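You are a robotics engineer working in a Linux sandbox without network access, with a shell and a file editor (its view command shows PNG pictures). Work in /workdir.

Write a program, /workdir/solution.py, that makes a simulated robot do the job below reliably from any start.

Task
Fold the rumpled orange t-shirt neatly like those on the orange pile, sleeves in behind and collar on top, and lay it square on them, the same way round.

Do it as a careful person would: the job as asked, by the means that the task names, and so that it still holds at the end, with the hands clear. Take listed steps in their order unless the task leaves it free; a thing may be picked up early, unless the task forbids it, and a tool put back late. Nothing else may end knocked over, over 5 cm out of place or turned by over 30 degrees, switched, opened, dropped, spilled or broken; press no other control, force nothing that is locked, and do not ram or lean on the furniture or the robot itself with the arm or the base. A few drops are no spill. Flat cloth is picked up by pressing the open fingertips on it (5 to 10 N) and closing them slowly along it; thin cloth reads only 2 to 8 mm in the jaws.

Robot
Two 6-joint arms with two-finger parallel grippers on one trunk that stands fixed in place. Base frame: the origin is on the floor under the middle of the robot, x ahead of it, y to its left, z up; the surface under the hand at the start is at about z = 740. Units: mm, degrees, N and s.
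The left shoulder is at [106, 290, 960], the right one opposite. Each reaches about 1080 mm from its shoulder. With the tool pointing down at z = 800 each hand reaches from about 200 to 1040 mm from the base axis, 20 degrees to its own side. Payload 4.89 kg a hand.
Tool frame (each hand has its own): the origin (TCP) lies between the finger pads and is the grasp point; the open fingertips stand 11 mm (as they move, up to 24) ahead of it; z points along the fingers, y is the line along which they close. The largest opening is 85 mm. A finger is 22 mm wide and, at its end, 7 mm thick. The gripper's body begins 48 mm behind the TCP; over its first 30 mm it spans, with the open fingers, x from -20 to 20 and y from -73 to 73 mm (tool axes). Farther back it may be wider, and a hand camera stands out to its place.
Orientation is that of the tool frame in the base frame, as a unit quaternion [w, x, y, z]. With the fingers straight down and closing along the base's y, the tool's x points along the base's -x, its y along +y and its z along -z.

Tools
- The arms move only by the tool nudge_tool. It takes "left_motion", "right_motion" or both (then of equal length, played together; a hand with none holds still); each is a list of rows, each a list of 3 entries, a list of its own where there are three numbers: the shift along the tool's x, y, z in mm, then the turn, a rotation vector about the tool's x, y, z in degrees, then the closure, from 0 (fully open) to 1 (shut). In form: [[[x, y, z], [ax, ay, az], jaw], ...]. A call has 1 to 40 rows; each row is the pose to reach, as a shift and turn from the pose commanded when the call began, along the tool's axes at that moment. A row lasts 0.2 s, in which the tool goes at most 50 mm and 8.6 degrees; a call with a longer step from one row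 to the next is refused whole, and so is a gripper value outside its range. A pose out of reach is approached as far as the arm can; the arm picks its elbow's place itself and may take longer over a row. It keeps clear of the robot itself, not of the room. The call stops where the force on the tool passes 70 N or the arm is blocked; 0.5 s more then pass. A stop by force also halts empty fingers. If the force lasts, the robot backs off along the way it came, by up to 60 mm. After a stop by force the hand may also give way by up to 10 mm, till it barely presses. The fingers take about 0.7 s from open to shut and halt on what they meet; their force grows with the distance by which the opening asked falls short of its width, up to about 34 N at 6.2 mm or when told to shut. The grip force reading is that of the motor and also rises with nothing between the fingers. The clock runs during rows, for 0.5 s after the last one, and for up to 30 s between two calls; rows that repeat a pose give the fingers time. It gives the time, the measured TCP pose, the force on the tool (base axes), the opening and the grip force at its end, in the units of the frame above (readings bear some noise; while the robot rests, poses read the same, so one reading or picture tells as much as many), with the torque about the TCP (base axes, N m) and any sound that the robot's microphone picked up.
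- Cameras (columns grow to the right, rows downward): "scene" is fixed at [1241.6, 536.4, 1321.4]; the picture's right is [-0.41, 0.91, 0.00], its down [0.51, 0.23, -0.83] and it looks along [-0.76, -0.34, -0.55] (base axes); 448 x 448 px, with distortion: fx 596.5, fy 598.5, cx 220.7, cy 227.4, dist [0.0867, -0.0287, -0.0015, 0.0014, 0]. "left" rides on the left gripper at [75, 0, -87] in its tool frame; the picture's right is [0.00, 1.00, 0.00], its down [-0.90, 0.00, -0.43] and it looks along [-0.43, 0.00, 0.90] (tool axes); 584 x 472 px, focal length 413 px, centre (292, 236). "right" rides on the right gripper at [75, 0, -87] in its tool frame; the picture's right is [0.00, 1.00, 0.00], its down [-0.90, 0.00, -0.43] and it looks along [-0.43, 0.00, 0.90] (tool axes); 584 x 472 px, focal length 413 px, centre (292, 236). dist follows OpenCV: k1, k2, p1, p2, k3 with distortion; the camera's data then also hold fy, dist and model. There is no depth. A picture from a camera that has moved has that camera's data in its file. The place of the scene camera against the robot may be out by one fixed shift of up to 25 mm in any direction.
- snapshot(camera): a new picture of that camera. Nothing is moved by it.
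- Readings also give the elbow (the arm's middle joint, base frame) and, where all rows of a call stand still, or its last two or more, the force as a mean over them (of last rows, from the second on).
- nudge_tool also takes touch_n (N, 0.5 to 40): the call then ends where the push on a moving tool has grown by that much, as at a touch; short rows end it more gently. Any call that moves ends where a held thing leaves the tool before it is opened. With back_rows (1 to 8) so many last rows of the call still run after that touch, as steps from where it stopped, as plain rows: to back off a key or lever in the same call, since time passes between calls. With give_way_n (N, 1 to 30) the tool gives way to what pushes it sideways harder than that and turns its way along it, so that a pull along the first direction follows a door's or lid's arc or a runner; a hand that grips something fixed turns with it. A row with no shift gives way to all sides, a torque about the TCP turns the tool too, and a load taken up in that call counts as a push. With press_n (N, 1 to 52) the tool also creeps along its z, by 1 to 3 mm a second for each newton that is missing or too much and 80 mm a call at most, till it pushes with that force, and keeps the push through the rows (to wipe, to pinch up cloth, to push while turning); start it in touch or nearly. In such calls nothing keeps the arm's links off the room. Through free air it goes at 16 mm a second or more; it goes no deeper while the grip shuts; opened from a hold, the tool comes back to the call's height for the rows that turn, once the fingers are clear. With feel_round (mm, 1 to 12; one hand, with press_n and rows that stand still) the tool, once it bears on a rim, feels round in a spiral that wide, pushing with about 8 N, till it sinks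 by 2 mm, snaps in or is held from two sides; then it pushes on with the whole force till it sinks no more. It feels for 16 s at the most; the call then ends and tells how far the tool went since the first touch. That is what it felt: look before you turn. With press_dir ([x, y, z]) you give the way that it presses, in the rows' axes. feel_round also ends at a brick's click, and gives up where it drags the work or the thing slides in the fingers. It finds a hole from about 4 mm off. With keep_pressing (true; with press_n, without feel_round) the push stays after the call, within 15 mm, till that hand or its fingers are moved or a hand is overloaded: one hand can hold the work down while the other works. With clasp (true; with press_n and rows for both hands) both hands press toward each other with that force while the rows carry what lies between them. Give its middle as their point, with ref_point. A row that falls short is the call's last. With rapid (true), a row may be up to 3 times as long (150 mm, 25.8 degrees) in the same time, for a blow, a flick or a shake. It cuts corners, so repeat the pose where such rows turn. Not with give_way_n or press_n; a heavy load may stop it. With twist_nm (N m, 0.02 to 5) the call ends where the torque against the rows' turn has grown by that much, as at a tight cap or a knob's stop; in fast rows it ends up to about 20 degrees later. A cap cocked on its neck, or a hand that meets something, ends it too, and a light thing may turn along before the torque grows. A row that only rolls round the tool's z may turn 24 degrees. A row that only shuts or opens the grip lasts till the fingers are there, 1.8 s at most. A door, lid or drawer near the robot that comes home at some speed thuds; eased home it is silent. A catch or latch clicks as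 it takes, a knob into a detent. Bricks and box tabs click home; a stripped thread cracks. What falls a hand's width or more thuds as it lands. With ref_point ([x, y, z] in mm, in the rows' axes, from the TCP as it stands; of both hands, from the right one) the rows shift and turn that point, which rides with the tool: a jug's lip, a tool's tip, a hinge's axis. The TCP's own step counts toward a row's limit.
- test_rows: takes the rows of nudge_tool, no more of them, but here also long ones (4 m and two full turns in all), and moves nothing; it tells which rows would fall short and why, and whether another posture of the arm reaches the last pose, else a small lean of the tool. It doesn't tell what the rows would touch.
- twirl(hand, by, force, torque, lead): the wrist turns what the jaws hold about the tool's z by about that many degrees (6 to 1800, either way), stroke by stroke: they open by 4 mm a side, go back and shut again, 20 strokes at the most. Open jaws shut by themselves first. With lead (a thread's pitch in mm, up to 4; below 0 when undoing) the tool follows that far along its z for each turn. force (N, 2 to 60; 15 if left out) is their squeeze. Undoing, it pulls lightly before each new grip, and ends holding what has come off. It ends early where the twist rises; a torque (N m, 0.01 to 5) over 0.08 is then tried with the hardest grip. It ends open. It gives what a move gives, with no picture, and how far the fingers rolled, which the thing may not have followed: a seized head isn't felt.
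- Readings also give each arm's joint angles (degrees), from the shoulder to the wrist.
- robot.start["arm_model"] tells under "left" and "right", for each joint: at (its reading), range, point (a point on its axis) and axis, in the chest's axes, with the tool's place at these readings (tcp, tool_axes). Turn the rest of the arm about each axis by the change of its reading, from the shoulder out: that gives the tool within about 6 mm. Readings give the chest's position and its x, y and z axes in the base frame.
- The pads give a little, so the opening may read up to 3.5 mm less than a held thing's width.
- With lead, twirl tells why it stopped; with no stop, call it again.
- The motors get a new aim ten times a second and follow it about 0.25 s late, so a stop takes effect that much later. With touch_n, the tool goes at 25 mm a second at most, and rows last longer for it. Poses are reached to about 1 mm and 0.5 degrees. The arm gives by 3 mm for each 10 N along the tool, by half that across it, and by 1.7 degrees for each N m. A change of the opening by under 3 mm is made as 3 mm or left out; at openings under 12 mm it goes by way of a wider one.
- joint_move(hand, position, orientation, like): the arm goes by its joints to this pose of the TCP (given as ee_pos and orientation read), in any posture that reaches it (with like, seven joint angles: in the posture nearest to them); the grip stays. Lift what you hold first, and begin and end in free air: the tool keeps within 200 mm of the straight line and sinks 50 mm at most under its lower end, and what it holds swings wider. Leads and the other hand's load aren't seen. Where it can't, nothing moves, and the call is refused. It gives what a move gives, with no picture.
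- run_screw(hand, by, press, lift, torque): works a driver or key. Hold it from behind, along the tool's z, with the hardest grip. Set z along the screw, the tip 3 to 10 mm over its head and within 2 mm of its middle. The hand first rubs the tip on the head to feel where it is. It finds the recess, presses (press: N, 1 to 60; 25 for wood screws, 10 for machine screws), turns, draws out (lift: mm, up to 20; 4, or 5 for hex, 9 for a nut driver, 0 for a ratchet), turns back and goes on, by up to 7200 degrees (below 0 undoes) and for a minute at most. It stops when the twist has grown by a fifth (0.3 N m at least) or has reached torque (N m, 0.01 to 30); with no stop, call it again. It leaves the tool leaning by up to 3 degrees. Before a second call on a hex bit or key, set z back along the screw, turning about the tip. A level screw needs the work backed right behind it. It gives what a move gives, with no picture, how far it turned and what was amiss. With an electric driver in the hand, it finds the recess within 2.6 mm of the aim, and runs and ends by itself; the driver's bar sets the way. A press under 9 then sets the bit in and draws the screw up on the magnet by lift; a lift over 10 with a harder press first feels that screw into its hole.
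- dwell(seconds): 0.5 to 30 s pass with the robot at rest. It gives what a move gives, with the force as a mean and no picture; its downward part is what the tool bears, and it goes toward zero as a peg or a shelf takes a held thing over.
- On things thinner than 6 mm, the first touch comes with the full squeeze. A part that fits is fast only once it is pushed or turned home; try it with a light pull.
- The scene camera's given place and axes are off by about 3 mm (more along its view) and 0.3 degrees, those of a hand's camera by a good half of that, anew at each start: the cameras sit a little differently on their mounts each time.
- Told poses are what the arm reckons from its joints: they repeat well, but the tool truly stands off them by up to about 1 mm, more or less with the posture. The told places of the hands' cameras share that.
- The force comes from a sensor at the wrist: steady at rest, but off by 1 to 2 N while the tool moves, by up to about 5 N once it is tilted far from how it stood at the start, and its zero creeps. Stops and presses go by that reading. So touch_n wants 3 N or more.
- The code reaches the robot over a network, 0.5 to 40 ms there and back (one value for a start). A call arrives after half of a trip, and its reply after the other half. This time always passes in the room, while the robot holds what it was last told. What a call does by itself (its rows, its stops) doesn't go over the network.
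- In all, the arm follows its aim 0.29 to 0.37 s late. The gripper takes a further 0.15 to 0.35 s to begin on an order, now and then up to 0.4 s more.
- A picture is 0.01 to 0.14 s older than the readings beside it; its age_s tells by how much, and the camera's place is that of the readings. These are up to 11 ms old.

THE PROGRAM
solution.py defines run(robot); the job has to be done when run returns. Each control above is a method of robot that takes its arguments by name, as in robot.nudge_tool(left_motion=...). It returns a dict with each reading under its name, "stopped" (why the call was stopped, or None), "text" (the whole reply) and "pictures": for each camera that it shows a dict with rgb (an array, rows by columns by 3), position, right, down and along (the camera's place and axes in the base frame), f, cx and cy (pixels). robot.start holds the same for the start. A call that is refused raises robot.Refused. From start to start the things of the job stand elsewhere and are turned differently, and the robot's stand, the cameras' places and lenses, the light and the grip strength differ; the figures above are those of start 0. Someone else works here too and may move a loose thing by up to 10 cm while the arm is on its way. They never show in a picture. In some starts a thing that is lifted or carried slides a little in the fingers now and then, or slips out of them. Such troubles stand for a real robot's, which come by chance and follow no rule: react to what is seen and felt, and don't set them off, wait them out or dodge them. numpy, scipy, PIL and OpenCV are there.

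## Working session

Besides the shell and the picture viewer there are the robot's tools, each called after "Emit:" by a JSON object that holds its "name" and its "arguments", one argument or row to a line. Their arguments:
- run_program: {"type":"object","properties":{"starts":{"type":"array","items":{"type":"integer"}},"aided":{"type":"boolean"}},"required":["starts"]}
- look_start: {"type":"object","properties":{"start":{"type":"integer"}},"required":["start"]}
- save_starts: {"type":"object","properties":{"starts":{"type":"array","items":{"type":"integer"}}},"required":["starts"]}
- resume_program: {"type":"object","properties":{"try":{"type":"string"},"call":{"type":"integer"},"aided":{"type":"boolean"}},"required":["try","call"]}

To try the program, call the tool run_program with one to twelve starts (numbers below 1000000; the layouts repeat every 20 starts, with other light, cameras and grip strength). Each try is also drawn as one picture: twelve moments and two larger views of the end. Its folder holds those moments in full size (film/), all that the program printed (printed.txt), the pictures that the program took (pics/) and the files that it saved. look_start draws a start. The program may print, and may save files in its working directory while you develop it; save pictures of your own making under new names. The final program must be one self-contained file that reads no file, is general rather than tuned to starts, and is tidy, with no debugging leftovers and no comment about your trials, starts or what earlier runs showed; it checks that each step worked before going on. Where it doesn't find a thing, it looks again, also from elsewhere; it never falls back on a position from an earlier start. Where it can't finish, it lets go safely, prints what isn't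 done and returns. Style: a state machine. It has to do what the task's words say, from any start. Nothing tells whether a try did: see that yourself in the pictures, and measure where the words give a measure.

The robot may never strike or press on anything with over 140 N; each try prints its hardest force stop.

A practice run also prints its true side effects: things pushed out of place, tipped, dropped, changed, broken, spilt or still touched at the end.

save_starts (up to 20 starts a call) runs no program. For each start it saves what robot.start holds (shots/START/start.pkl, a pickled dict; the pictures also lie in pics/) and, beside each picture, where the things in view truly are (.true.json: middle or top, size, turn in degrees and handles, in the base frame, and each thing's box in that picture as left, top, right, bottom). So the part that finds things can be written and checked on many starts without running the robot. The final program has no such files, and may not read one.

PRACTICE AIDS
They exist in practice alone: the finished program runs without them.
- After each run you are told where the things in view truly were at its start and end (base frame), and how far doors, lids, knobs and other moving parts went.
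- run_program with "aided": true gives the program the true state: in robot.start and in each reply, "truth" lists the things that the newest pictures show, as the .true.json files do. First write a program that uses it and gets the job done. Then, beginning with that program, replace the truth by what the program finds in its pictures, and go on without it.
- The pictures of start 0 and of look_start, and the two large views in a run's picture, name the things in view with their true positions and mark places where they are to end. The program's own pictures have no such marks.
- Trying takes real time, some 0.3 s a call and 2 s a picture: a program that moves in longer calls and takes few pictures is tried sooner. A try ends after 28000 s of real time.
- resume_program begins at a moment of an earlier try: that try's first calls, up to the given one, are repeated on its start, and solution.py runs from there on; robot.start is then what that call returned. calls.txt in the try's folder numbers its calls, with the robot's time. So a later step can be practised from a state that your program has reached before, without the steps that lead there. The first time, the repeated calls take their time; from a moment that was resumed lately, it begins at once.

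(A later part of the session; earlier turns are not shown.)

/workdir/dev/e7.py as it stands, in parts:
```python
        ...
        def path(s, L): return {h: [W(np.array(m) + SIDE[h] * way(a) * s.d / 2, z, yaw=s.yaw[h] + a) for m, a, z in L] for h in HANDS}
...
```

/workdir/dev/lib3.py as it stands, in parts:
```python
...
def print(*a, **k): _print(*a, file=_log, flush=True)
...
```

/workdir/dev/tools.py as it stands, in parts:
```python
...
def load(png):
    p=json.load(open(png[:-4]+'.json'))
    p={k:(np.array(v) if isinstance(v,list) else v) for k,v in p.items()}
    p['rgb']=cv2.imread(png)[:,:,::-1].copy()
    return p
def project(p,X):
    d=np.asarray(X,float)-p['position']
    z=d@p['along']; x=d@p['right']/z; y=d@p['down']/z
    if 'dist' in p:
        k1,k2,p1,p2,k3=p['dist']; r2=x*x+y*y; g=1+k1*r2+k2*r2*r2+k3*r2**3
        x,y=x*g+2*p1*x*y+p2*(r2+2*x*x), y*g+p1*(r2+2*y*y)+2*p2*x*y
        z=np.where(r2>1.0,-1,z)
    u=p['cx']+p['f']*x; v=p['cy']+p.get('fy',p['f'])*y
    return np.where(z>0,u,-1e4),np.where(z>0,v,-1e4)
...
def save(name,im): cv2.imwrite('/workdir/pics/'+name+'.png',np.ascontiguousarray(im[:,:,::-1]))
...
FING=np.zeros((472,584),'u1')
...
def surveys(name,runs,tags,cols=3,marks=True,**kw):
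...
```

Emit:
{"name": "run_program", "arguments": {
  "starts": [20,21,22,23,24,25,26,27,28,29,30,31],
  "aided": true
}}

```text
start 20: the program ran to its end; ended at 7 s after 12 calls; force stops 0; side effects: none; picture: runs/017_start20/film.png
truly, at the start (base frame, mm): orange t-shirt middle [831.0, 311.0, 781.0], its own corners (two of the hem, then the upper outer ends) [[725.0, 407.0, 742.0], [839.0, 327.0, 741.0], [721.0, 276.0, 743.0], [800.0, 411.0, 741.0]], the middle of its top edge [955.0, 245.0, 749.0], 13% lying open; folded orange t-shirt middle [722.0, -2.0, 769.0], turned -98.0 degrees; folded orange t-shirt middle [737.0, -14.0, 749.0], turned -101.0 degrees
truly, at the end (base frame, mm): orange t-shirt middle [831.0, 311.0, 781.0], its own corners (two of the hem, then the upper outer ends) [[725.0, 407.0, 742.0], [839.0, 327.0, 741.0], [721.0, 276.0, 743.0], [800.0, 411.0, 741.0]], the middle of its top edge [955.0, 245.0, 749.0], 13% lying open
sim 6.9 real 17

start 21: the program ran to its end; ended at 7 s after 12 calls; force stops 0; side effects: none; picture: runs/017_start21/film.png
truly, at the start (base frame, mm): orange t-shirt middle [665.0, 48.0, 781.0], its own corners (two of the hem, then the upper outer ends) [[544.0, 124.0, 742.0], [669.0, 66.0, 741.0], [562.0, -5.0, 743.0], [617.0, 142.0, 741.0]], the middle of its top edge [798.0, 5.0, 749.0], 13% lying open; folded orange t-shirt middle [827.0, -229.0, 769.0], turned -93.0 degrees; folded orange t-shirt middle [844.0, -242.0, 749.0], turned -96.0 degrees
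truly, at the end (base frame, mm): orange t-shirt middle [665.0, 48.0, 781.0], its own corners (two of the hem, then the upper outer ends) [[544.0, 124.0, 742.0], [669.0, 66.0, 741.0], [562.0, -5.0, 743.0], [617.0, 142.0, 741.0]], the middle of its top edge [798.0, 5.0, 749.0], 13% lying open
sim 7.3 real 17

start 22: the program ran to its end; ended at 7 s after 12 calls; force stops 0; side effects: none; picture: runs/017_start22/film.png
truly, at the start (base frame, mm): orange t-shirt middle [692.0, -400.0, 781.0], its own corners (two of the hem, then the upper outer ends) [[550.0, -415.0, 742.0], [685.0, -383.0, 741.0], [645.0, -505.0, 743.0], [597.0, -355.0, 741.0]], the middle of its top edge [824.0, -351.0, 749.0], 13% lying open
truly, at the end (base frame, mm): orange t-shirt middle [692.0, -400.0, 781.0], its own corners (two of the hem, then the upper outer ends) [[550.0, -415.0, 742.0], [685.0, -383.0, 741.0], [645.0, -505.0, 743.0], [597.0, -355.0, 741.0]], the middle of its top edge [824.0, -351.0, 749.0], 13% lying open
sim 7.2 real 18

start 23: the program ran to its end; ended at 7 s after 12 calls; force stops 0; side effects: none; picture: runs/017_start23/film.png
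truly, at the start (base frame, mm): orange t-shirt middle [630.0, -117.0, 781.0], its own corners (two of the hem, then the upper outer ends) [[490.0, -87.0, 742.0], [628.0, -99.0, 741.0], [552.0, -202.0, 743.0], [553.0, -45.0, 741.0]], the middle of its top edge [770.0, -112.0, 749.0], 13% lying open; folded orange t-shirt middle [567.0, -387.0, 769.0], turned -79.0 degrees; folded orange t-shirt middle [583.0, -384.0, 749.0], turned -82.0 degrees
truly, at the end (base frame, mm): orange t-shirt middle [630.0, -117.0, 781.0], its own corners (two of the hem, then the upper outer ends) [[490.0, -87.0, 742.0], [628.0, -99.0, 741.0], [552.0, -202.0, 743.0], [553.0, -45.0, 741.0]], the middle of its top edge [770.0, -112.0, 749.0], 13% lying open
sim 7.0 real 20

start 24: the program ran to its end; ended at 8 s after 12 calls; force stops 0; side effects: none; picture: runs/017_start24/film.png
truly, at the start (base frame, mm): orange t-shirt middle [605.0, 131.0, 781.0], its own corners (two of the hem, then the upper outer ends) [[476.0, 193.0, 742.0], [608.0, 149.0, 741.0], [509.0, 67.0, 743.0], [547.0, 219.0, 741.0]], the middle of its top edge [743.0, 103.0, 749.0], 13% lying open; folded orange t-shirt middle [824.0, -276.0, 769.0], turned -83.0 degrees
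truly, at the end (base frame, mm): orange t-shirt middle [605.0, 131.0, 781.0], its own corners (two of the hem, then the upper outer ends) [[476.0, 193.0, 742.0], [608.0, 149.0, 741.0], [509.0, 67.0, 743.0], [547.0, 219.0, 741.0]], the middle of its top edge [743.0, 103.0, 749.0], 13% lying open
sim 7.5 real 18

start 25: the program ran to its end; ended at 7 s after 12 calls; force stops 0; side effects: none; picture: runs/017_start25/film.png
truly, at the start (base frame, mm): orange t-shirt middle [705.0, 142.0, 781.0], its own corners (two of the hem, then the upper outer ends) [[585.0, 221.0, 742.0], [710.0, 160.0, 741.0], [601.0, 91.0, 743.0], [659.0, 237.0, 741.0]], the middle of its top edge [837.0, 96.0, 749.0], 13% lying open; folded orange t-shirt middle [763.0, -268.0, 769.0], turned -81.0 degrees; folded orange t-shirt middle [779.0, -264.0, 749.0], turned -84.0 degrees
truly, at the end (base frame, mm): orange t-shirt middle [705.0, 142.0, 781.0], its own corners (two of the hem, then the upper outer ends) [[585.0, 221.0, 742.0], [710.0, 160.0, 741.0], [601.0, 91.0, 743.0], [659.0, 237.0, 741.0]], the middle of its top edge [837.0, 96.0, 749.0], 13% lying open
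sim 7.4 real 19

start 26: the program ran to its end; ended at 7 s after 12 calls; force stops 0; side effects: none; picture: runs/017_start26/film.png
truly, at the start (base frame, mm): orange t-shirt middle [548.0, 1.0, 781.0], its own corners (two of the hem, then the upper outer ends) [[429.0, 81.0, 742.0], [553.0, 19.0, 741.0], [443.0, -49.0, 743.0], [503.0, 97.0, 741.0]], the middle of its top edge [680.0, -46.0, 749.0], 13% lying open; folded orange t-shirt middle [755.0, -335.0, 769.0], turned -103.0 degrees; folded orange t-shirt middle [768.0, -342.0, 749.0], turned -106.0 degrees
truly, at the end (base frame, mm): orange t-shirt middle [548.0, 1.0, 781.0], its own corners (two of the hem, then the upper outer ends) [[429.0, 81.0, 742.0], [553.0, 19.0, 741.0], [443.0, -49.0, 743.0], [503.0, 97.0, 741.0]], the middle of its top edge [680.0, -46.0, 749.0], 13% lying open
sim 7.1 real 21

start 27: the program ran to its end; ended at 7 s after 12 calls; force stops 0; side effects: none; picture: runs/017_start27/film.png
truly, at the start (base frame, mm): orange t-shirt middle [751.0, -55.0, 781.0], its own corners (two of the hem, then the upper outer ends) [[619.0, -2.0, 742.0], [753.0, -36.0, 741.0], [660.0, -126.0, 743.0], [688.0, 29.0, 741.0]], the middle of its top edge [890.0, -73.0, 749.0], 13% lying open; folded orange t-shirt middle [700.0, -374.0, 769.0], turned -106.0 degrees; folded orange t-shirt middle [712.0, -377.0, 749.0], turned -109.0 degrees
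truly, at the end (base frame, mm): orange t-shirt middle [751.0, -55.0, 781.0], its own corners (two of the hem, then the upper outer ends) [[619.0, -2.0, 742.0], [753.0, -36.0, 741.0], [660.0, -126.0, 743.0], [688.0, 29.0, 741.0]], the middle of its top edge [890.0, -73.0, 749.0], 13% lying open
sim 7.1 real 18

start 28: the program ran to its end; ended at 7 s after 12 calls; force stops 0; side effects: none; picture: runs/017_start28/film.png
truly, at the start (base frame, mm): orange t-shirt middle [683.0, -11.0, 781.0], its own corners (two of the hem, then the upper outer ends) [[545.0, 26.0, 742.0], [682.0, 8.0, 741.0], [600.0, -92.0, 743.0], [610.0, 65.0, 741.0]], the middle of its top edge [823.0, -13.0, 749.0], 13% lying open; folded orange t-shirt middle [640.0, -387.0, 769.0], turned -68.0 degrees; folded orange t-shirt middle [655.0, -394.0, 749.0], turned -71.0 degrees
truly, at the end (base frame, mm): orange t-shirt middle [683.0, -11.0, 781.0], its own corners (two of the hem, then the upper outer ends) [[545.0, 26.0, 742.0], [682.0, 8.0, 741.0], [600.0, -92.0, 743.0], [610.0, 65.0, 741.0]], the middle of its top edge [823.0, -13.0, 749.0], 13% lying open
sim 6.8 real 19

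start 29: the program ran to its end; ended at 7 s after 12 calls; force stops 0; side effects: none; picture: runs/017_start29/film.png
truly, at the start (base frame, mm): orange t-shirt middle [760.0, -54.0, 781.0], its own corners (two of the hem, then the upper outer ends) [[648.0, 34.0, 742.0], [767.0, -37.0, 741.0], [653.0, -96.0, 743.0], [723.0, 44.0, 741.0]], the middle of its top edge [888.0, -112.0, 749.0], 13% lying open; folded orange t-shirt middle [730.0, -335.0, 769.0], turned -70.0 degrees; folded orange t-shirt middle [745.0, -340.0, 749.0], turned -72.0 degrees
truly, at the end (base frame, mm): orange t-shirt middle [760.0, -54.0, 781.0], its own corners (two of the hem, then the upper outer ends) [[648.0, 34.0, 742.0], [767.0, -37.0, 741.0], [653.0, -96.0, 743.0], [723.0, 44.0, 741.0]], the middle of its top edge [888.0, -112.0, 749.0], 13% lying open
sim 7.3 real 17

start 30: the program ran to its end; ended at 8 s after 12 calls; force stops 0; side effects: none; picture: runs/017_start30/film.png
truly, at the start (base frame, mm): orange t-shirt middle [549.0, -15.0, 781.0], its own corners (two of the hem, then the upper outer ends) [[433.0, 67.0, 742.0], [555.0, 2.0, 741.0], [444.0, -63.0, 743.0], [507.0, 81.0, 741.0]], the middle of its top edge [680.0, -67.0, 749.0], 13% lying open; folded orange t-shirt middle [701.0, -354.0, 769.0], turned -107.0 degrees; folded orange t-shirt middle [713.0, -357.0, 749.0], turned -110.0 degrees
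truly, at the end (base frame, mm): orange t-shirt middle [549.0, -15.0, 781.0], its own corners (two of the hem, then the upper outer ends) [[433.0, 67.0, 742.0], [555.0, 2.0, 741.0], [444.0, -63.0, 743.0], [507.0, 81.0, 741.0]], the middle of its top edge [680.0, -67.0, 749.0], 13% lying open
sim 7.8 real 19

start 31: the program ran to its end; ended at 7 s after 12 calls; force stops 0; side effects: none; picture: runs/017_start31/film.png
truly, at the start (base frame, mm): orange t-shirt middle [736.0, 112.0, 781.0], its own corners (two of the hem, then the upper outer ends) [[593.0, 108.0, 742.0], [730.0, 130.0, 741.0], [681.0, 11.0, 743.0], [644.0, 163.0, 741.0]], the middle of its top edge [871.0, 151.0, 749.0], 13% lying open; folded orange t-shirt middle [842.0, -295.0, 769.0], turned -103.0 degrees; folded orange t-shirt middle [855.0, -302.0, 749.0], turned -106.0 degrees
truly, at the end (base frame, mm): orange t-shirt middle [736.0, 112.0, 781.0], its own corners (two of the hem, then the upper outer ends) [[593.0, 108.0, 742.0], [730.0, 130.0, 741.0], [681.0, 11.0, 743.0], [644.0, 163.0, 741.0]], the middle of its top edge [871.0, 151.0, 749.0], 13% lying open
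sim 7.3 real 19
```

Emit:
{"name": "run_program", "arguments": {
  "starts": [32,33,34,35,36,37,38,39,40,42,46,58],
  "aided": true
}}

```text
start 32: the program ran to its end; ended at 7 s after 12 calls; force stops 0; side effects: none; picture: runs/018_start32/film.png
truly, at the start (base frame, mm): orange t-shirt middle [715.0, 129.0, 781.0], its own corners (two of the hem, then the upper outer ends) [[581.0, 177.0, 742.0], [716.0, 148.0, 741.0], [627.0, 55.0, 743.0], [649.0, 210.0, 741.0]], the middle of its top edge [855.0, 116.0, 749.0], 13% lying open; folded orange t-shirt middle [667.0, -287.0, 769.0], turned -71.0 degrees; folded orange t-shirt middle [682.0, -292.0, 749.0], turned -74.0 degrees
truly, at the end (base frame, mm): orange t-shirt middle [715.0, 129.0, 781.0], its own corners (two of the hem, then the upper outer ends) [[581.0, 177.0, 742.0], [716.0, 148.0, 741.0], [627.0, 55.0, 743.0], [649.0, 210.0, 741.0]], the middle of its top edge [855.0, 116.0, 749.0], 13% lying open
sim 7.4 real 19

start 33: the program ran to its end; ended at 7 s after 12 calls; force stops 0; side effects: none; picture: runs/018_start33/film.png
truly, at the start (base frame, mm): orange t-shirt middle [614.0, -75.0, 781.0], its own corners (two of the hem, then the upper outer ends) [[501.0, 12.0, 742.0], [621.0, -58.0, 741.0], [507.0, -119.0, 743.0], [576.0, 22.0, 741.0]], the middle of its top edge [743.0, -132.0, 749.0], 13% lying open; folded orange t-shirt middle [592.0, -372.0, 769.0], turned -95.0 degrees; folded orange t-shirt middle [608.0, -386.0, 749.0], turned -97.0 degrees
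truly, at the end (base frame, mm): orange t-shirt middle [614.0, -75.0, 781.0], its own corners (two of the hem, then the upper outer ends) [[501.0, 12.0, 742.0], [621.0, -58.0, 741.0], [507.0, -119.0, 743.0], [576.0, 22.0, 741.0]], the middle of its top edge [743.0, -132.0, 749.0], 13% lying open
sim 7.3 real 18

start 34: the program ran to its end; ended at 7 s after 12 calls; force stops 0; side effects: none; picture: runs/018_start34/film.png
truly, at the start (base frame, mm): orange t-shirt middle [669.0, -439.0, 781.0], its own corners (two of the hem, then the upper outer ends) [[543.0, -371.0, 742.0], [672.0, -421.0, 741.0], [570.0, -498.0, 743.0], [615.0, -348.0, 741.0]], the middle of its top edge [805.0, -473.0, 749.0], 13% lying open; folded orange t-shirt middle [660.0, -797.0, 769.0], turned -72.0 degrees; folded orange t-shirt middle [675.0, -800.0, 749.0], turned -75.0 degrees
truly, at the end (base frame, mm): orange t-shirt middle [669.0, -439.0, 781.0], its own corners (two of the hem, then the upper outer ends) [[543.0, -371.0, 742.0], [672.0, -421.0, 741.0], [570.0, -498.0, 743.0], [615.0, -348.0, 741.0]], the middle of its top edge [805.0, -473.0, 749.0], 13% lying open
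sim 7.2 real 18

start 35: the program ran to its end; ended at 8 s after 12 calls; force stops 0; side effects: none; picture: runs/018_start35/film.png
truly, at the start (base frame, mm): orange t-shirt middle [824.0, -233.0, 781.0], its own corners (two of the hem, then the upper outer ends) [[681.0, -227.0, 742.0], [819.0, -215.0, 741.0], [761.0, -329.0, 743.0], [736.0, -175.0, 741.0]], the middle of its top edge [961.0, -204.0, 749.0], 13% lying open
truly, at the end (base frame, mm): orange t-shirt middle [824.0, -233.0, 781.0], its own corners (two of the hem, then the upper outer ends) [[681.0, -227.0, 742.0], [819.0, -215.0, 741.0], [761.0, -329.0, 743.0], [736.0, -175.0, 741.0]], the middle of its top edge [961.0, -204.0, 749.0], 13% lying open
sim 7.5 real 17

start 36: the program ran to its end; ended at 7 s after 12 calls; force stops 0; side effects: none; picture: runs/018_start36/film.png
truly, at the start (base frame, mm): orange t-shirt middle [751.0, 0.0, 781.0], its own corners (two of the hem, then the upper outer ends) [[610.0, 17.0, 742.0], [748.0, 18.0, 741.0], [682.0, -92.0, 743.0], [668.0, 64.0, 741.0]], the middle of its top edge [891.0, 18.0, 749.0], 13% lying open; folded orange t-shirt middle [794.0, -483.0, 769.0], turned -91.0 degrees
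truly, at the end (base frame, mm): orange t-shirt middle [751.0, 0.0, 781.0], its own corners (two of the hem, then the upper outer ends) [[610.0, 17.0, 742.0], [748.0, 18.0, 741.0], [682.0, -92.0, 743.0], [668.0, 64.0, 741.0]], the middle of its top edge [891.0, 18.0, 749.0], 13% lying open
sim 7.2 real 19

start 37: the program ran to its end; ended at 8 s after 12 calls; force stops 0; side effects: none; picture: runs/018_start37/film.png
truly, at the start (base frame, mm): orange t-shirt middle [628.0, -61.0, 781.0], its own corners (two of the hem, then the upper outer ends) [[521.0, 33.0, 742.0], [636.0, -45.0, 741.0], [519.0, -98.0, 743.0], [596.0, 39.0, 741.0]], the middle of its top edge [753.0, -125.0, 749.0], 13% lying open; folded orange t-shirt middle [545.0, -388.0, 769.0], turned -93.0 degrees; folded orange t-shirt middle [562.0, -400.0, 749.0], turned -96.0 degrees
truly, at the end (base frame, mm): orange t-shirt middle [628.0, -61.0, 781.0], its own corners (two of the hem, then the upper outer ends) [[521.0, 33.0, 742.0], [636.0, -45.0, 741.0], [519.0, -98.0, 743.0], [596.0, 39.0, 741.0]], the middle of its top edge [753.0, -125.0, 749.0], 13% lying open
sim 7.6 real 19

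start 38: the program ran to its end; ended at 7 s after 12 calls; force stops 0; side effects: none; picture: runs/018_start38/film.png
truly, at the start (base frame, mm): orange t-shirt middle [737.0, -140.0, 781.0], its own corners (two of the hem, then the upper outer ends) [[627.0, -50.0, 742.0], [744.0, -123.0, 741.0], [629.0, -180.0, 743.0], [702.0, -42.0, 741.0]], the middle of its top edge [864.0, -200.0, 749.0], 13% lying open; folded orange t-shirt middle [642.0, -439.0, 769.0], turned -105.0 degrees; folded orange t-shirt middle [654.0, -444.0, 749.0], turned -108.0 degrees
truly, at the end (base frame, mm): orange t-shirt middle [737.0, -140.0, 781.0], its own corners (two of the hem, then the upper outer ends) [[627.0, -50.0, 742.0], [744.0, -123.0, 741.0], [629.0, -180.0, 743.0], [702.0, -42.0, 741.0]], the middle of its top edge [864.0, -200.0, 749.0], 13% lying open
sim 7.4 real 18

start 39: the program ran to its end; ended at 7 s after 12 calls; force stops 0; side effects: none; picture: runs/018_start39/film.png
truly, at the start (base frame, mm): orange t-shirt middle [719.0, -8.0, 781.0], its own corners (two of the hem, then the upper outer ends) [[600.0, 72.0, 742.0], [724.0, 10.0, 741.0], [615.0, -58.0, 743.0], [674.0, 87.0, 741.0]], the middle of its top edge [851.0, -55.0, 749.0], 13% lying open; folded orange t-shirt middle [711.0, -283.0, 769.0], turned -72.0 degrees; folded orange t-shirt middle [726.0, -286.0, 749.0], turned -75.0 degrees
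truly, at the end (base frame, mm): orange t-shirt middle [719.0, -8.0, 781.0], its own corners (two of the hem, then the upper outer ends) [[600.0, 72.0, 742.0], [724.0, 10.0, 741.0], [615.0, -58.0, 743.0], [674.0, 87.0, 741.0]], the middle of its top edge [851.0, -55.0, 749.0], 13% lying open
sim 7.2 real 19

start 40: the program ran to its end; ended at 8 s after 12 calls; force stops 0; side effects: none; picture: runs/018_start40/film.png
truly, at the start (base frame, mm): orange t-shirt middle [831.0, 311.0, 781.0], its own corners (two of the hem, then the upper outer ends) [[725.0, 407.0, 742.0], [839.0, 327.0, 741.0], [721.0, 276.0, 743.0], [800.0, 411.0, 741.0]], the middle of its top edge [955.0, 245.0, 749.0], 13% lying open; folded orange t-shirt middle [722.0, -2.0, 769.0], turned -98.0 degrees; folded orange t-shirt middle [737.0, -14.0, 749.0], turned -101.0 degrees
truly, at the end (base frame, mm): orange t-shirt middle [831.0, 311.0, 781.0], its own corners (two of the hem, then the upper outer ends) [[725.0, 407.0, 742.0], [839.0, 327.0, 741.0], [721.0, 276.0, 743.0], [800.0, 411.0, 741.0]], the middle of its top edge [955.0, 245.0, 749.0], 13% lying open
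sim 7.4 real 20

start 42: the program ran to its end; ended at 7 s after 12 calls; force stops 0; side effects: none; picture: runs/018_start42/film.png
truly, at the start (base frame, mm): orange t-shirt middle [692.0, -400.0, 781.0], its own corners (two of the hem, then the upper outer ends) [[550.0, -415.0, 742.0], [685.0, -383.0, 741.0], [645.0, -505.0, 743.0], [597.0, -355.0, 741.0]], the middle of its top edge [824.0, -351.0, 749.0], 13% lying open
truly, at the end (base frame, mm): orange t-shirt middle [692.0, -400.0, 781.0], its own corners (two of the hem, then the upper outer ends) [[550.0, -415.0, 742.0], [685.0, -383.0, 741.0], [645.0, -505.0, 743.0], [597.0, -355.0, 741.0]], the middle of its top edge [824.0, -351.0, 749.0], 13% lying open
sim 7.0 real 18

start 46: the program ran to its end; ended at 7 s after 12 calls; force stops 0; side effects: none; picture: runs/018_start46/film.png
truly, at the start (base frame, mm): orange t-shirt middle [548.0, 1.0, 781.0], its own corners (two of the hem, then the upper outer ends) [[429.0, 81.0, 742.0], [553.0, 19.0, 741.0], [443.0, -49.0, 743.0], [503.0, 97.0, 741.0]], the middle of its top edge [680.0, -46.0, 749.0], 13% lying open; folded orange t-shirt middle [755.0, -335.0, 769.0], turned -103.0 degrees; folded orange t-shirt middle [768.0, -342.0, 749.0], turned -106.0 degrees
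truly, at the end (base frame, mm): orange t-shirt middle [548.0, 1.0, 781.0], its own corners (two of the hem, then the upper outer ends) [[429.0, 81.0, 742.0], [553.0, 19.0, 741.0], [443.0, -49.0, 743.0], [503.0, 97.0, 741.0]], the middle of its top edge [680.0, -46.0, 749.0], 13% lying open
sim 7.0 real 19

start 58: the program ran to its end; ended at 7 s after 12 calls; force stops 0; side effects: none; picture: runs/018_start58/film.png
truly, at the start (base frame, mm): orange t-shirt middle [737.0, -140.0, 781.0], its own corners (two of the hem, then the upper outer ends) [[627.0, -50.0, 742.0], [744.0, -123.0, 741.0], [629.0, -180.0, 743.0], [702.0, -42.0, 741.0]], the middle of its top edge [864.0, -200.0, 749.0], 13% lying open; folded orange t-shirt middle [642.0, -439.0, 769.0], turned -105.0 degrees; folded orange t-shirt middle [654.0, -444.0, 749.0], turned -108.0 degrees
truly, at the end (base frame, mm): orange t-shirt middle [737.0, -140.0, 781.0], its own corners (two of the hem, then the upper outer ends) [[627.0, -50.0, 742.0], [744.0, -123.0, 741.0], [629.0, -180.0, 743.0], [702.0, -42.0, 741.0]], the middle of its top edge [864.0, -200.0, 749.0], 13% lying open
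sim 7.3 real 19
```

```bash
cd /workdir/dev; python3 -c "
from tools import *
import glob
R=[os.path.basename(r) for r in sorted(glob.glob('../runs/017_*')+glob.glob('../runs/018_*'))]
surveys('all1',R[:12],['all'],cols=3,marks=False,x0=200,x1=1300,y0=-1250,y1=1150,res=4.0)
surveys('all2',R[12:],['all'],cols=3,marks=False,x0=200,x1=1300,y0=-1250,y1=1150,res=4.0)
"
```

```text
(no output)
```

View /workdir/pics/all1.png

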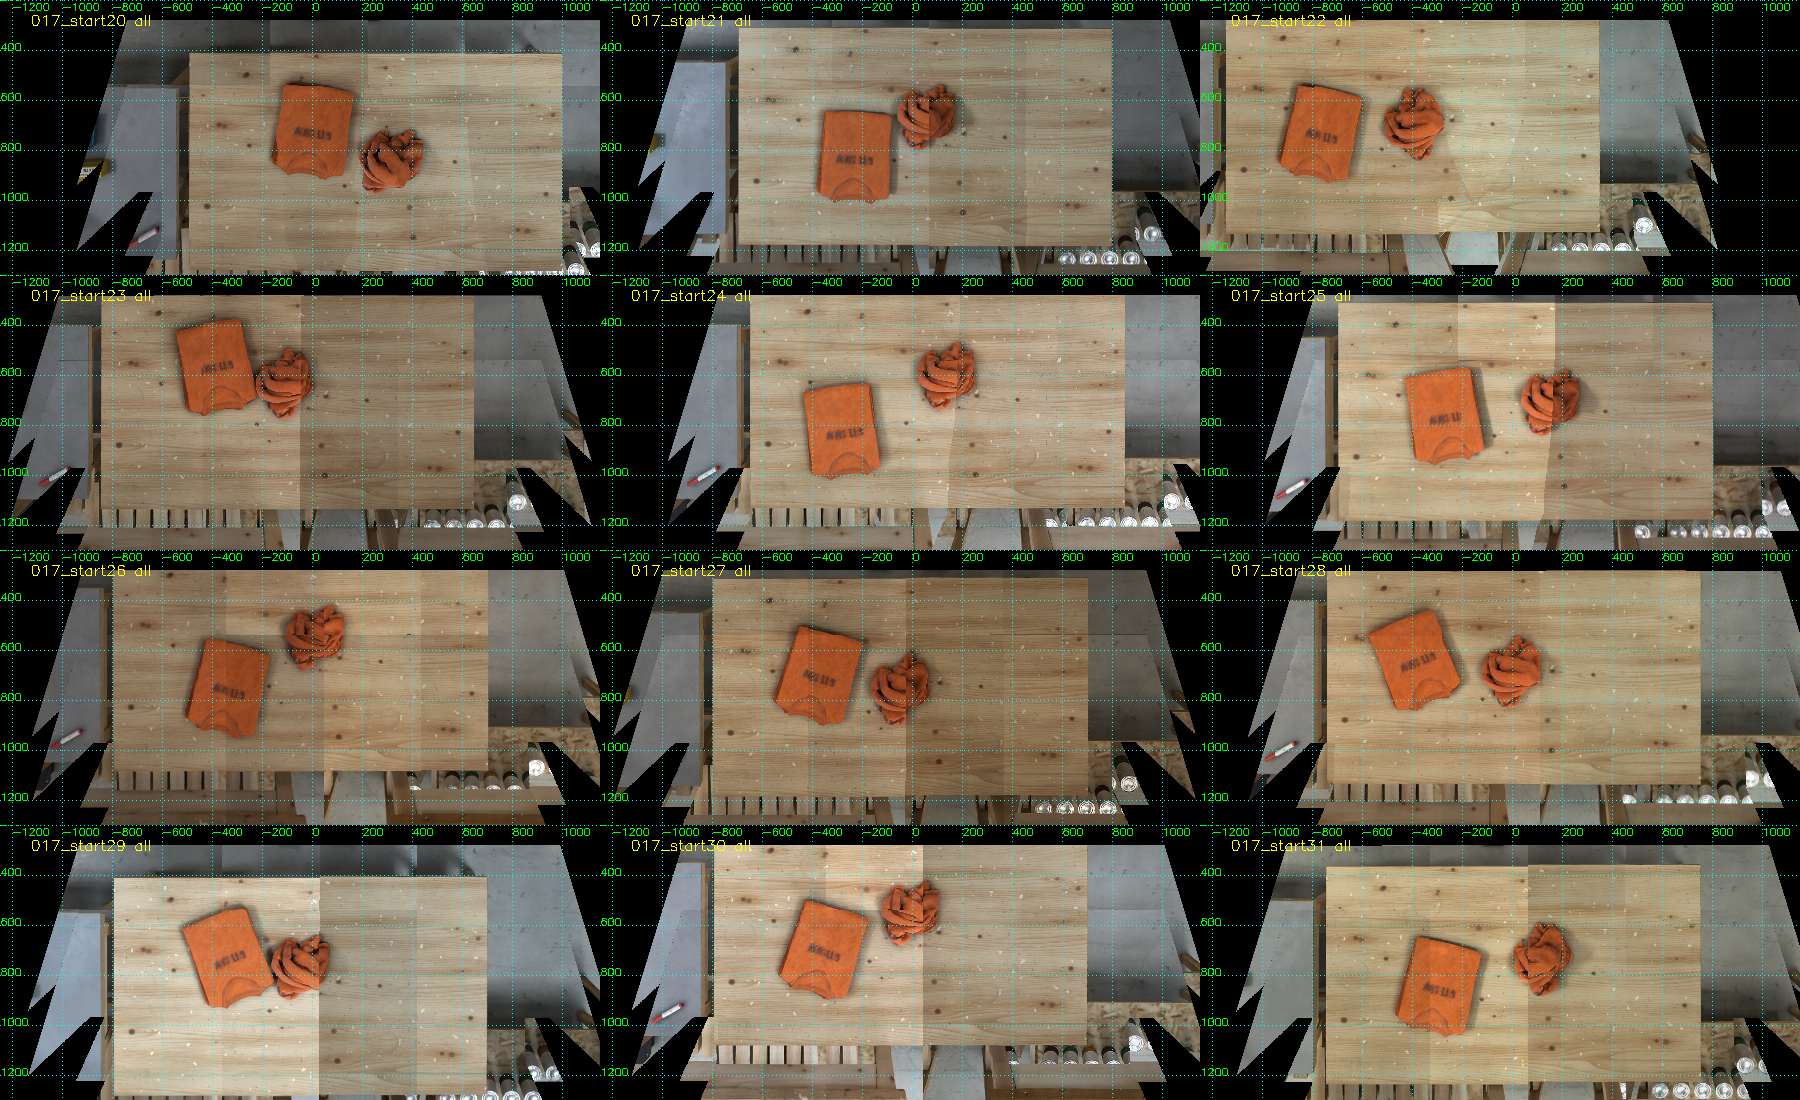

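View /workdir/pics/all2.png

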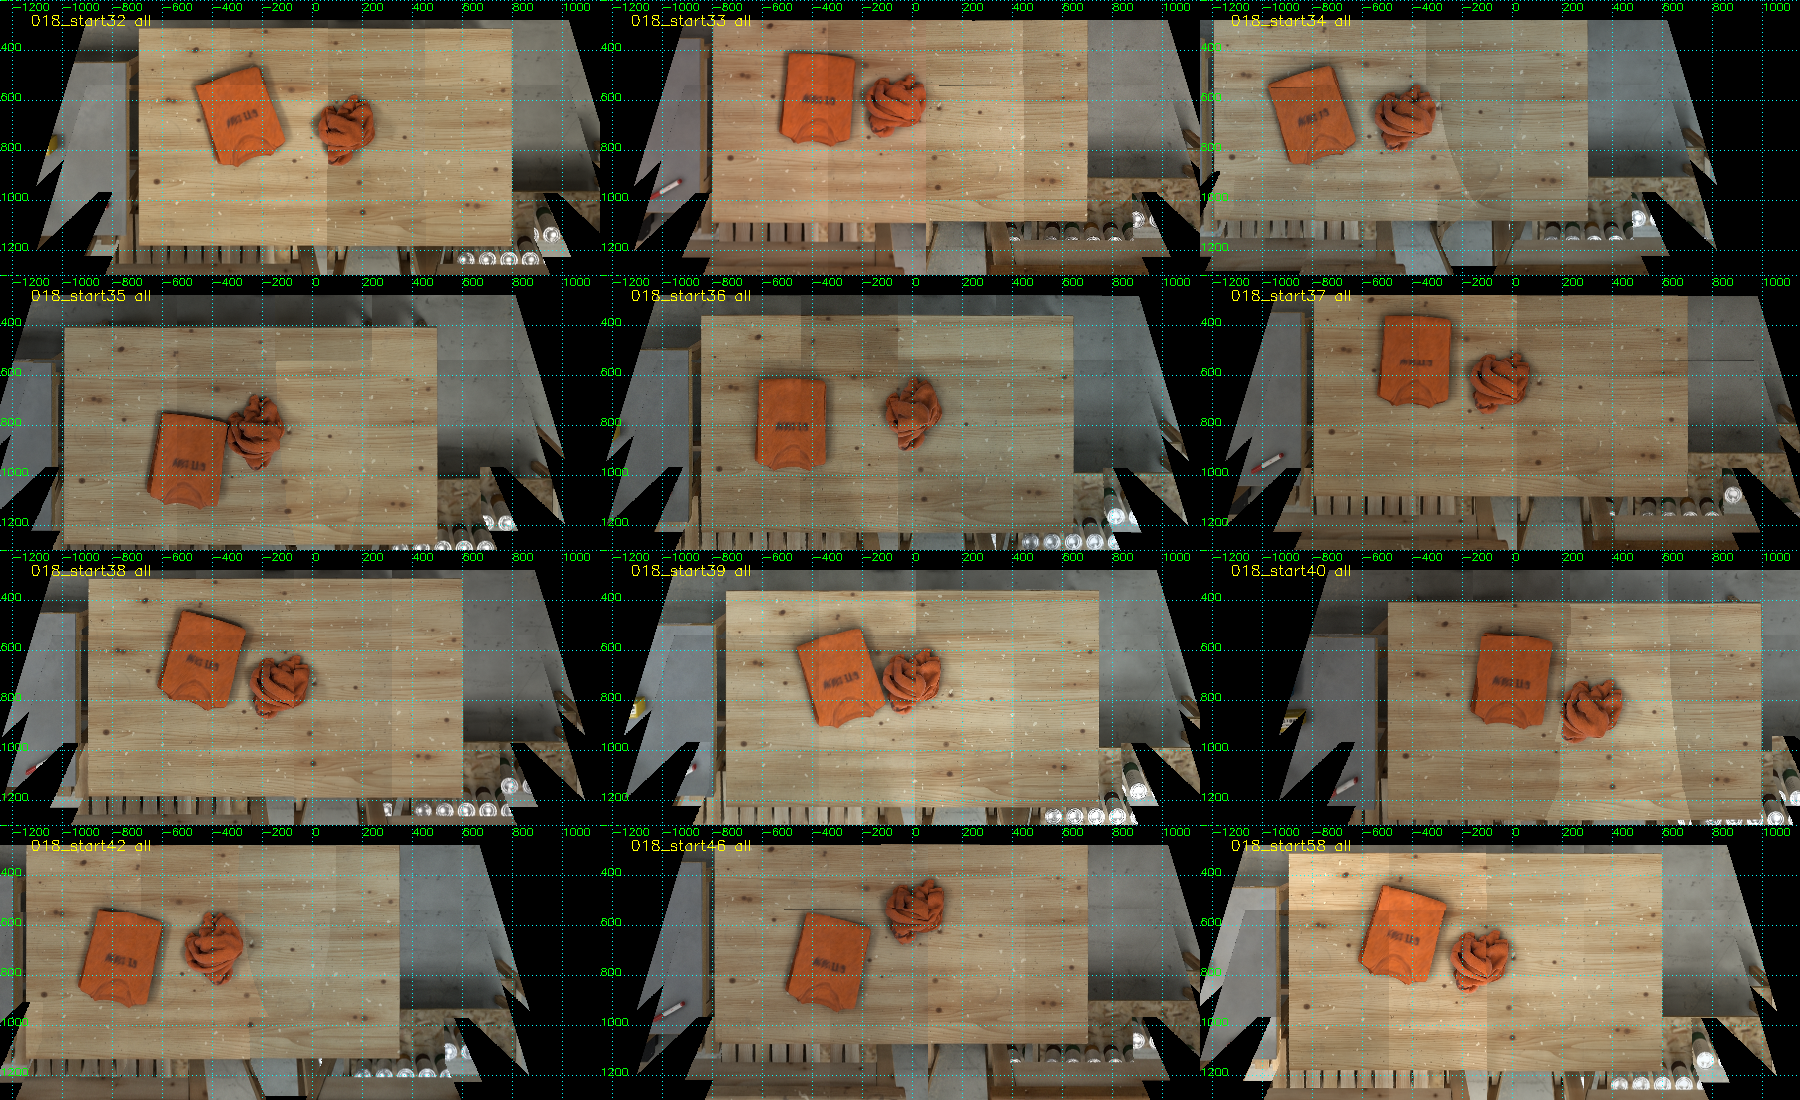

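```bash
cd /workdir/dev; cat > t3.py <<'EOF'
from tools import *
import glob
R=sorted(glob.glob('../runs/017_*')+glob.glob('../runs/018_*'))
for r in R:
    pics,T=pickle.load(open(r+'/survey_all.pkl','rb'))
    c=np.array([t for t in T if 'neck' in t][0]['centre'])
    out=[]
    for p in pics[:2]:
        im=cv2.GaussianBlur(p['rgb'].astype('f4'),(0,0),1.0)+4
        a=np.log(im[...,0]/im[...,1]); b=np.log(im[...,1]/im[...,2]); ok=(FING==0)&(im[...,0]>50)
        s=np.log(im[...,0]/im[...,2])
        cl=ok&(a>.55); wd=ok&(a<.45)&(s>.25)
        f=lambda x,m:np.percentile(x[m],[2,50,98]).round(2) if m.sum()>100 else None
        out.append(f"cloth {f(a,cl)} {f(b,cl)} wood {f(a,wd)} {f(b,wd)}")
    print(r[-2:],*out)
EOF
python3 t3.py
```

```text
20 cloth [0.56 0.63 0.85] [0.33 0.53 0.71] wood [0.08 0.11 0.22] [0.16 0.18 0.24] cloth [0.58 0.66 0.75] [0.35 0.59 0.7 ] wood [0.09 0.13 0.24] [0.16 0.2  0.28]
21 cloth [0.57 0.66 0.85] [0.34 0.53 0.74] wood [0.08 0.11 0.19] [0.17 0.19 0.24] cloth [0.56 0.61 0.8 ] [0.32 0.5  0.64] wood [0.09 0.11 0.31] [0.15 0.18 0.24]
22 cloth [0.56 0.65 0.79] [0.38 0.58 0.74] wood [0.05 0.08 0.18] [0.19 0.23 0.3 ] cloth [0.58 0.66 0.87] [0.39 0.63 0.76] wood [0.1  0.14 0.24] [0.2  0.25 0.32]
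23 cloth [0.6  0.72 0.86] [0.34 0.57 0.83] wood [0.11 0.15 0.25] [0.18 0.22 0.3 ] cloth [0.59 0.69 0.8 ] [0.34 0.6  0.71] wood [0.1  0.15 0.26] [0.17 0.22 0.28]
24 cloth [0.57 0.7  0.82] [0.3  0.52 0.65] wood [0.1  0.13 0.23] [0.15 0.18 0.26] cloth [0.56 0.64 0.76] [0.33 0.52 0.64] wood [0.09 0.12 0.22] [0.16 0.19 0.27]
25 cloth [0.57 0.73 0.9 ] [0.33 0.59 0.84] wood [0.1  0.13 0.22] [0.16 0.2  0.26] cloth [0.57 0.65 0.82] [0.35 0.58 0.7 ] wood [0.09 0.13 0.23] [0.17 0.22 0.28]
26 cloth [0.59 0.72 0.83] [0.36 0.59 0.74] wood [0.12 0.16 0.28] [0.21 0.25 0.33] cloth [0.59 0.7  0.81] [0.33 0.59 0.71] wood [0.12 0.17 0.28] [0.18 0.24 0.31]
27 cloth [0.62 0.74 0.9 ] [0.45 0.69 0.9 ] wood [0.14 0.2  0.29] [0.24 0.31 0.39] cloth [0.59 0.71 0.85] [0.37 0.64 0.78] wood [0.12 0.18 0.27] [0.21 0.26 0.32]
28 cloth [0.58 0.71 0.88] [0.38 0.61 0.8 ] wood [0.08 0.12 0.21] [0.21 0.26 0.33] cloth [0.59 0.7  0.87] [0.39 0.66 0.8 ] wood [0.13 0.17 0.28] [0.22 0.28 0.36]
29 cloth [0.55 0.64 0.86] [0.32 0.5  0.84] wood [0.08 0.1  0.23] [0.16 0.18 0.26] cloth [0.55 0.59 0.78] [0.32 0.51 0.61] wood [0.09 0.11 0.4 ] [0.13 0.17 0.3 ]
30 cloth [0.57 0.68 0.81] [0.31 0.53 0.66] wood [0.09 0.12 0.25] [0.16 0.19 0.28] cloth [0.56 0.63 0.75] [0.3  0.52 0.62] wood [0.1  0.13 0.25] [0.14 0.18 0.26]
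31 cloth [0.57 0.69 0.92] [0.4  0.63 0.87] wood [0.09 0.12 0.2 ] [0.22 0.26 0.33] cloth [0.56 0.64 0.88] [0.41 0.63 0.78] wood [0.09 0.12 0.22] [0.22 0.26 0.34]
32 cloth [0.6  0.72 0.97] [0.42 0.67 1.01] wood [0.11 0.15 0.25] [0.23 0.29 0.36] cloth [0.6  0.7  0.87] [0.43 0.7  0.85] wood [0.12 0.16 0.27] [0.24 0.29 0.35]
33 cloth [0.6  0.74 0.89] [0.37 0.63 0.8 ] wood [0.12 0.15 0.27] [0.2  0.26 0.36] cloth [0.62 0.76 0.88] [0.37 0.65 0.77] wood [0.18 0.22 0.33] [0.2  0.26 0.32]
34 cloth [0.56 0.66 0.78] [0.34 0.55 0.72] wood [0.06 0.1  0.21] [0.18 0.21 0.29] cloth [0.56 0.61 0.74] [0.35 0.55 0.65] wood [0.07 0.1  0.23] [0.17 0.2  0.27]
35 cloth [0.59 0.69 0.81] [0.4  0.59 0.81] wood [0.09 0.12 0.21] [0.21 0.26 0.32] cloth [0.56 0.65 0.88] [0.36 0.57 0.78] wood [0.07 0.12 0.23] [0.19 0.23 0.3 ]
36 cloth [0.56 0.65 0.78] [0.36 0.57 0.73] wood [0.05 0.09 0.18] [0.19 0.22 0.27] cloth [0.58 0.67 0.83] [0.4  0.64 0.8 ] wood [0.09 0.13 0.23] [0.2  0.26 0.33]
37 cloth [0.6  0.75 0.89] [0.38 0.66 0.87] wood [0.11 0.16 0.26] [0.23 0.27 0.36] cloth [0.6  0.7  0.81] [0.41 0.69 0.81] wood [0.12 0.17 0.29] [0.23 0.29 0.36]
38 cloth [0.59 0.7  0.88] [0.39 0.6  0.82] wood [0.1  0.13 0.22] [0.2  0.24 0.3 ] cloth [0.58 0.67 0.83] [0.38 0.64 0.76] wood [0.09 0.13 0.23] [0.2  0.25 0.3 ]
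39 cloth [0.56 0.65 0.82] [0.37 0.57 0.78] wood [0.07 0.11 0.2 ] [0.18 0.23 0.29] cloth [0.56 0.63 0.76] [0.37 0.59 0.69] wood [0.07 0.11 0.24] [0.17 0.22 0.29]
40 cloth [0.57 0.66 0.8 ] [0.36 0.59 0.72] wood [0.08 0.12 0.21] [0.19 0.23 0.29] cloth [0.59 0.71 0.8 ] [0.38 0.67 0.79] wood [0.12 0.17 0.28] [0.22 0.27 0.34]
42 cloth [0.57 0.68 0.87] [0.35 0.56 0.77] wood [0.06 0.09 0.19] [0.18 0.21 0.27] cloth [0.59 0.69 0.86] [0.39 0.63 0.77] wood [0.1  0.14 0.24] [0.2  0.25 0.31]
46 cloth [0.59 0.72 0.84] [0.36 0.59 0.75] wood [0.1  0.15 0.26] [0.2  0.24 0.33] cloth [0.58 0.68 0.8 ] [0.34 0.59 0.72] wood [0.09 0.13 0.24] [0.17 0.23 0.3 ]
58 cloth [0.57 0.67 0.82] [0.41 0.61 0.76] wood [0.1  0.13 0.22] [0.2  0.25 0.32] cloth [0.59 0.68 0.83] [0.39 0.67 0.78] wood [0.12 0.16 0.27] [0.22 0.27 0.34]
```

```bash
cd /workdir/dev; cat > t4.py <<'EOF'
from tools import *
import glob
R=sorted(glob.glob('../runs/017_*')+glob.glob('../runs/018_*'))
T=[];keys=set()
for r in R:
    pics,tr=pickle.load(open(r+'/survey_all.pkl','rb'))
    for p in pics: keys|=set(p)
    P=[t for t in tr if 'yaw' in t]
    if not P or len(T)>=10: continue
    c=np.array(P[0]['centre'][:2]); a=P[0]['yaw']+90
    A=np.array([np.cos(np.radians(a)),np.sin(np.radians(a))]); B=np.array([-A[1],A[0]])
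    S,Tt=np.meshgrid(np.arange(-230,230,1.0),np.arange(-180,180,1.0),indexing='ij'); XY=c+S[...,None]*A+Tt[...,None]*B
    p=min(pics,key=lambda p:np.linalg.norm(p['position'][:2]-c+[200,0]))
    u,v=project(p,np.dstack([XY,np.full(S.shape,775.)])); im=cv2.remap(p['rgb'],u.astype('f4'),v.astype('f4'),cv2.INTER_LINEAR)
    cv2.rectangle(im,(180-143,230-186),(180+143,230+186),(255,255,255),1); im[230,::5]=255; im[::5,180]=255
    d=p['position'][:2]-c; cv2.putText(im,f"{r[-2:]} cam {d@A:.0f} {d@B:.0f}",(3,14),0,.5,(0,255,0)); T.append(im)
print(keys,[round(p['f']) for p in pics])
save('piles',np.vstack([np.hstack(T[:5]),np.hstack(T[5:10])]))
EOF
python3 t4.py
```

```text
{'f', 'rgb', 'cy', 'down', 'position', 'cx', 'along', 'age_s', 'right'} [413, 413, 413, 413, 413, 413, 413, 413]
```

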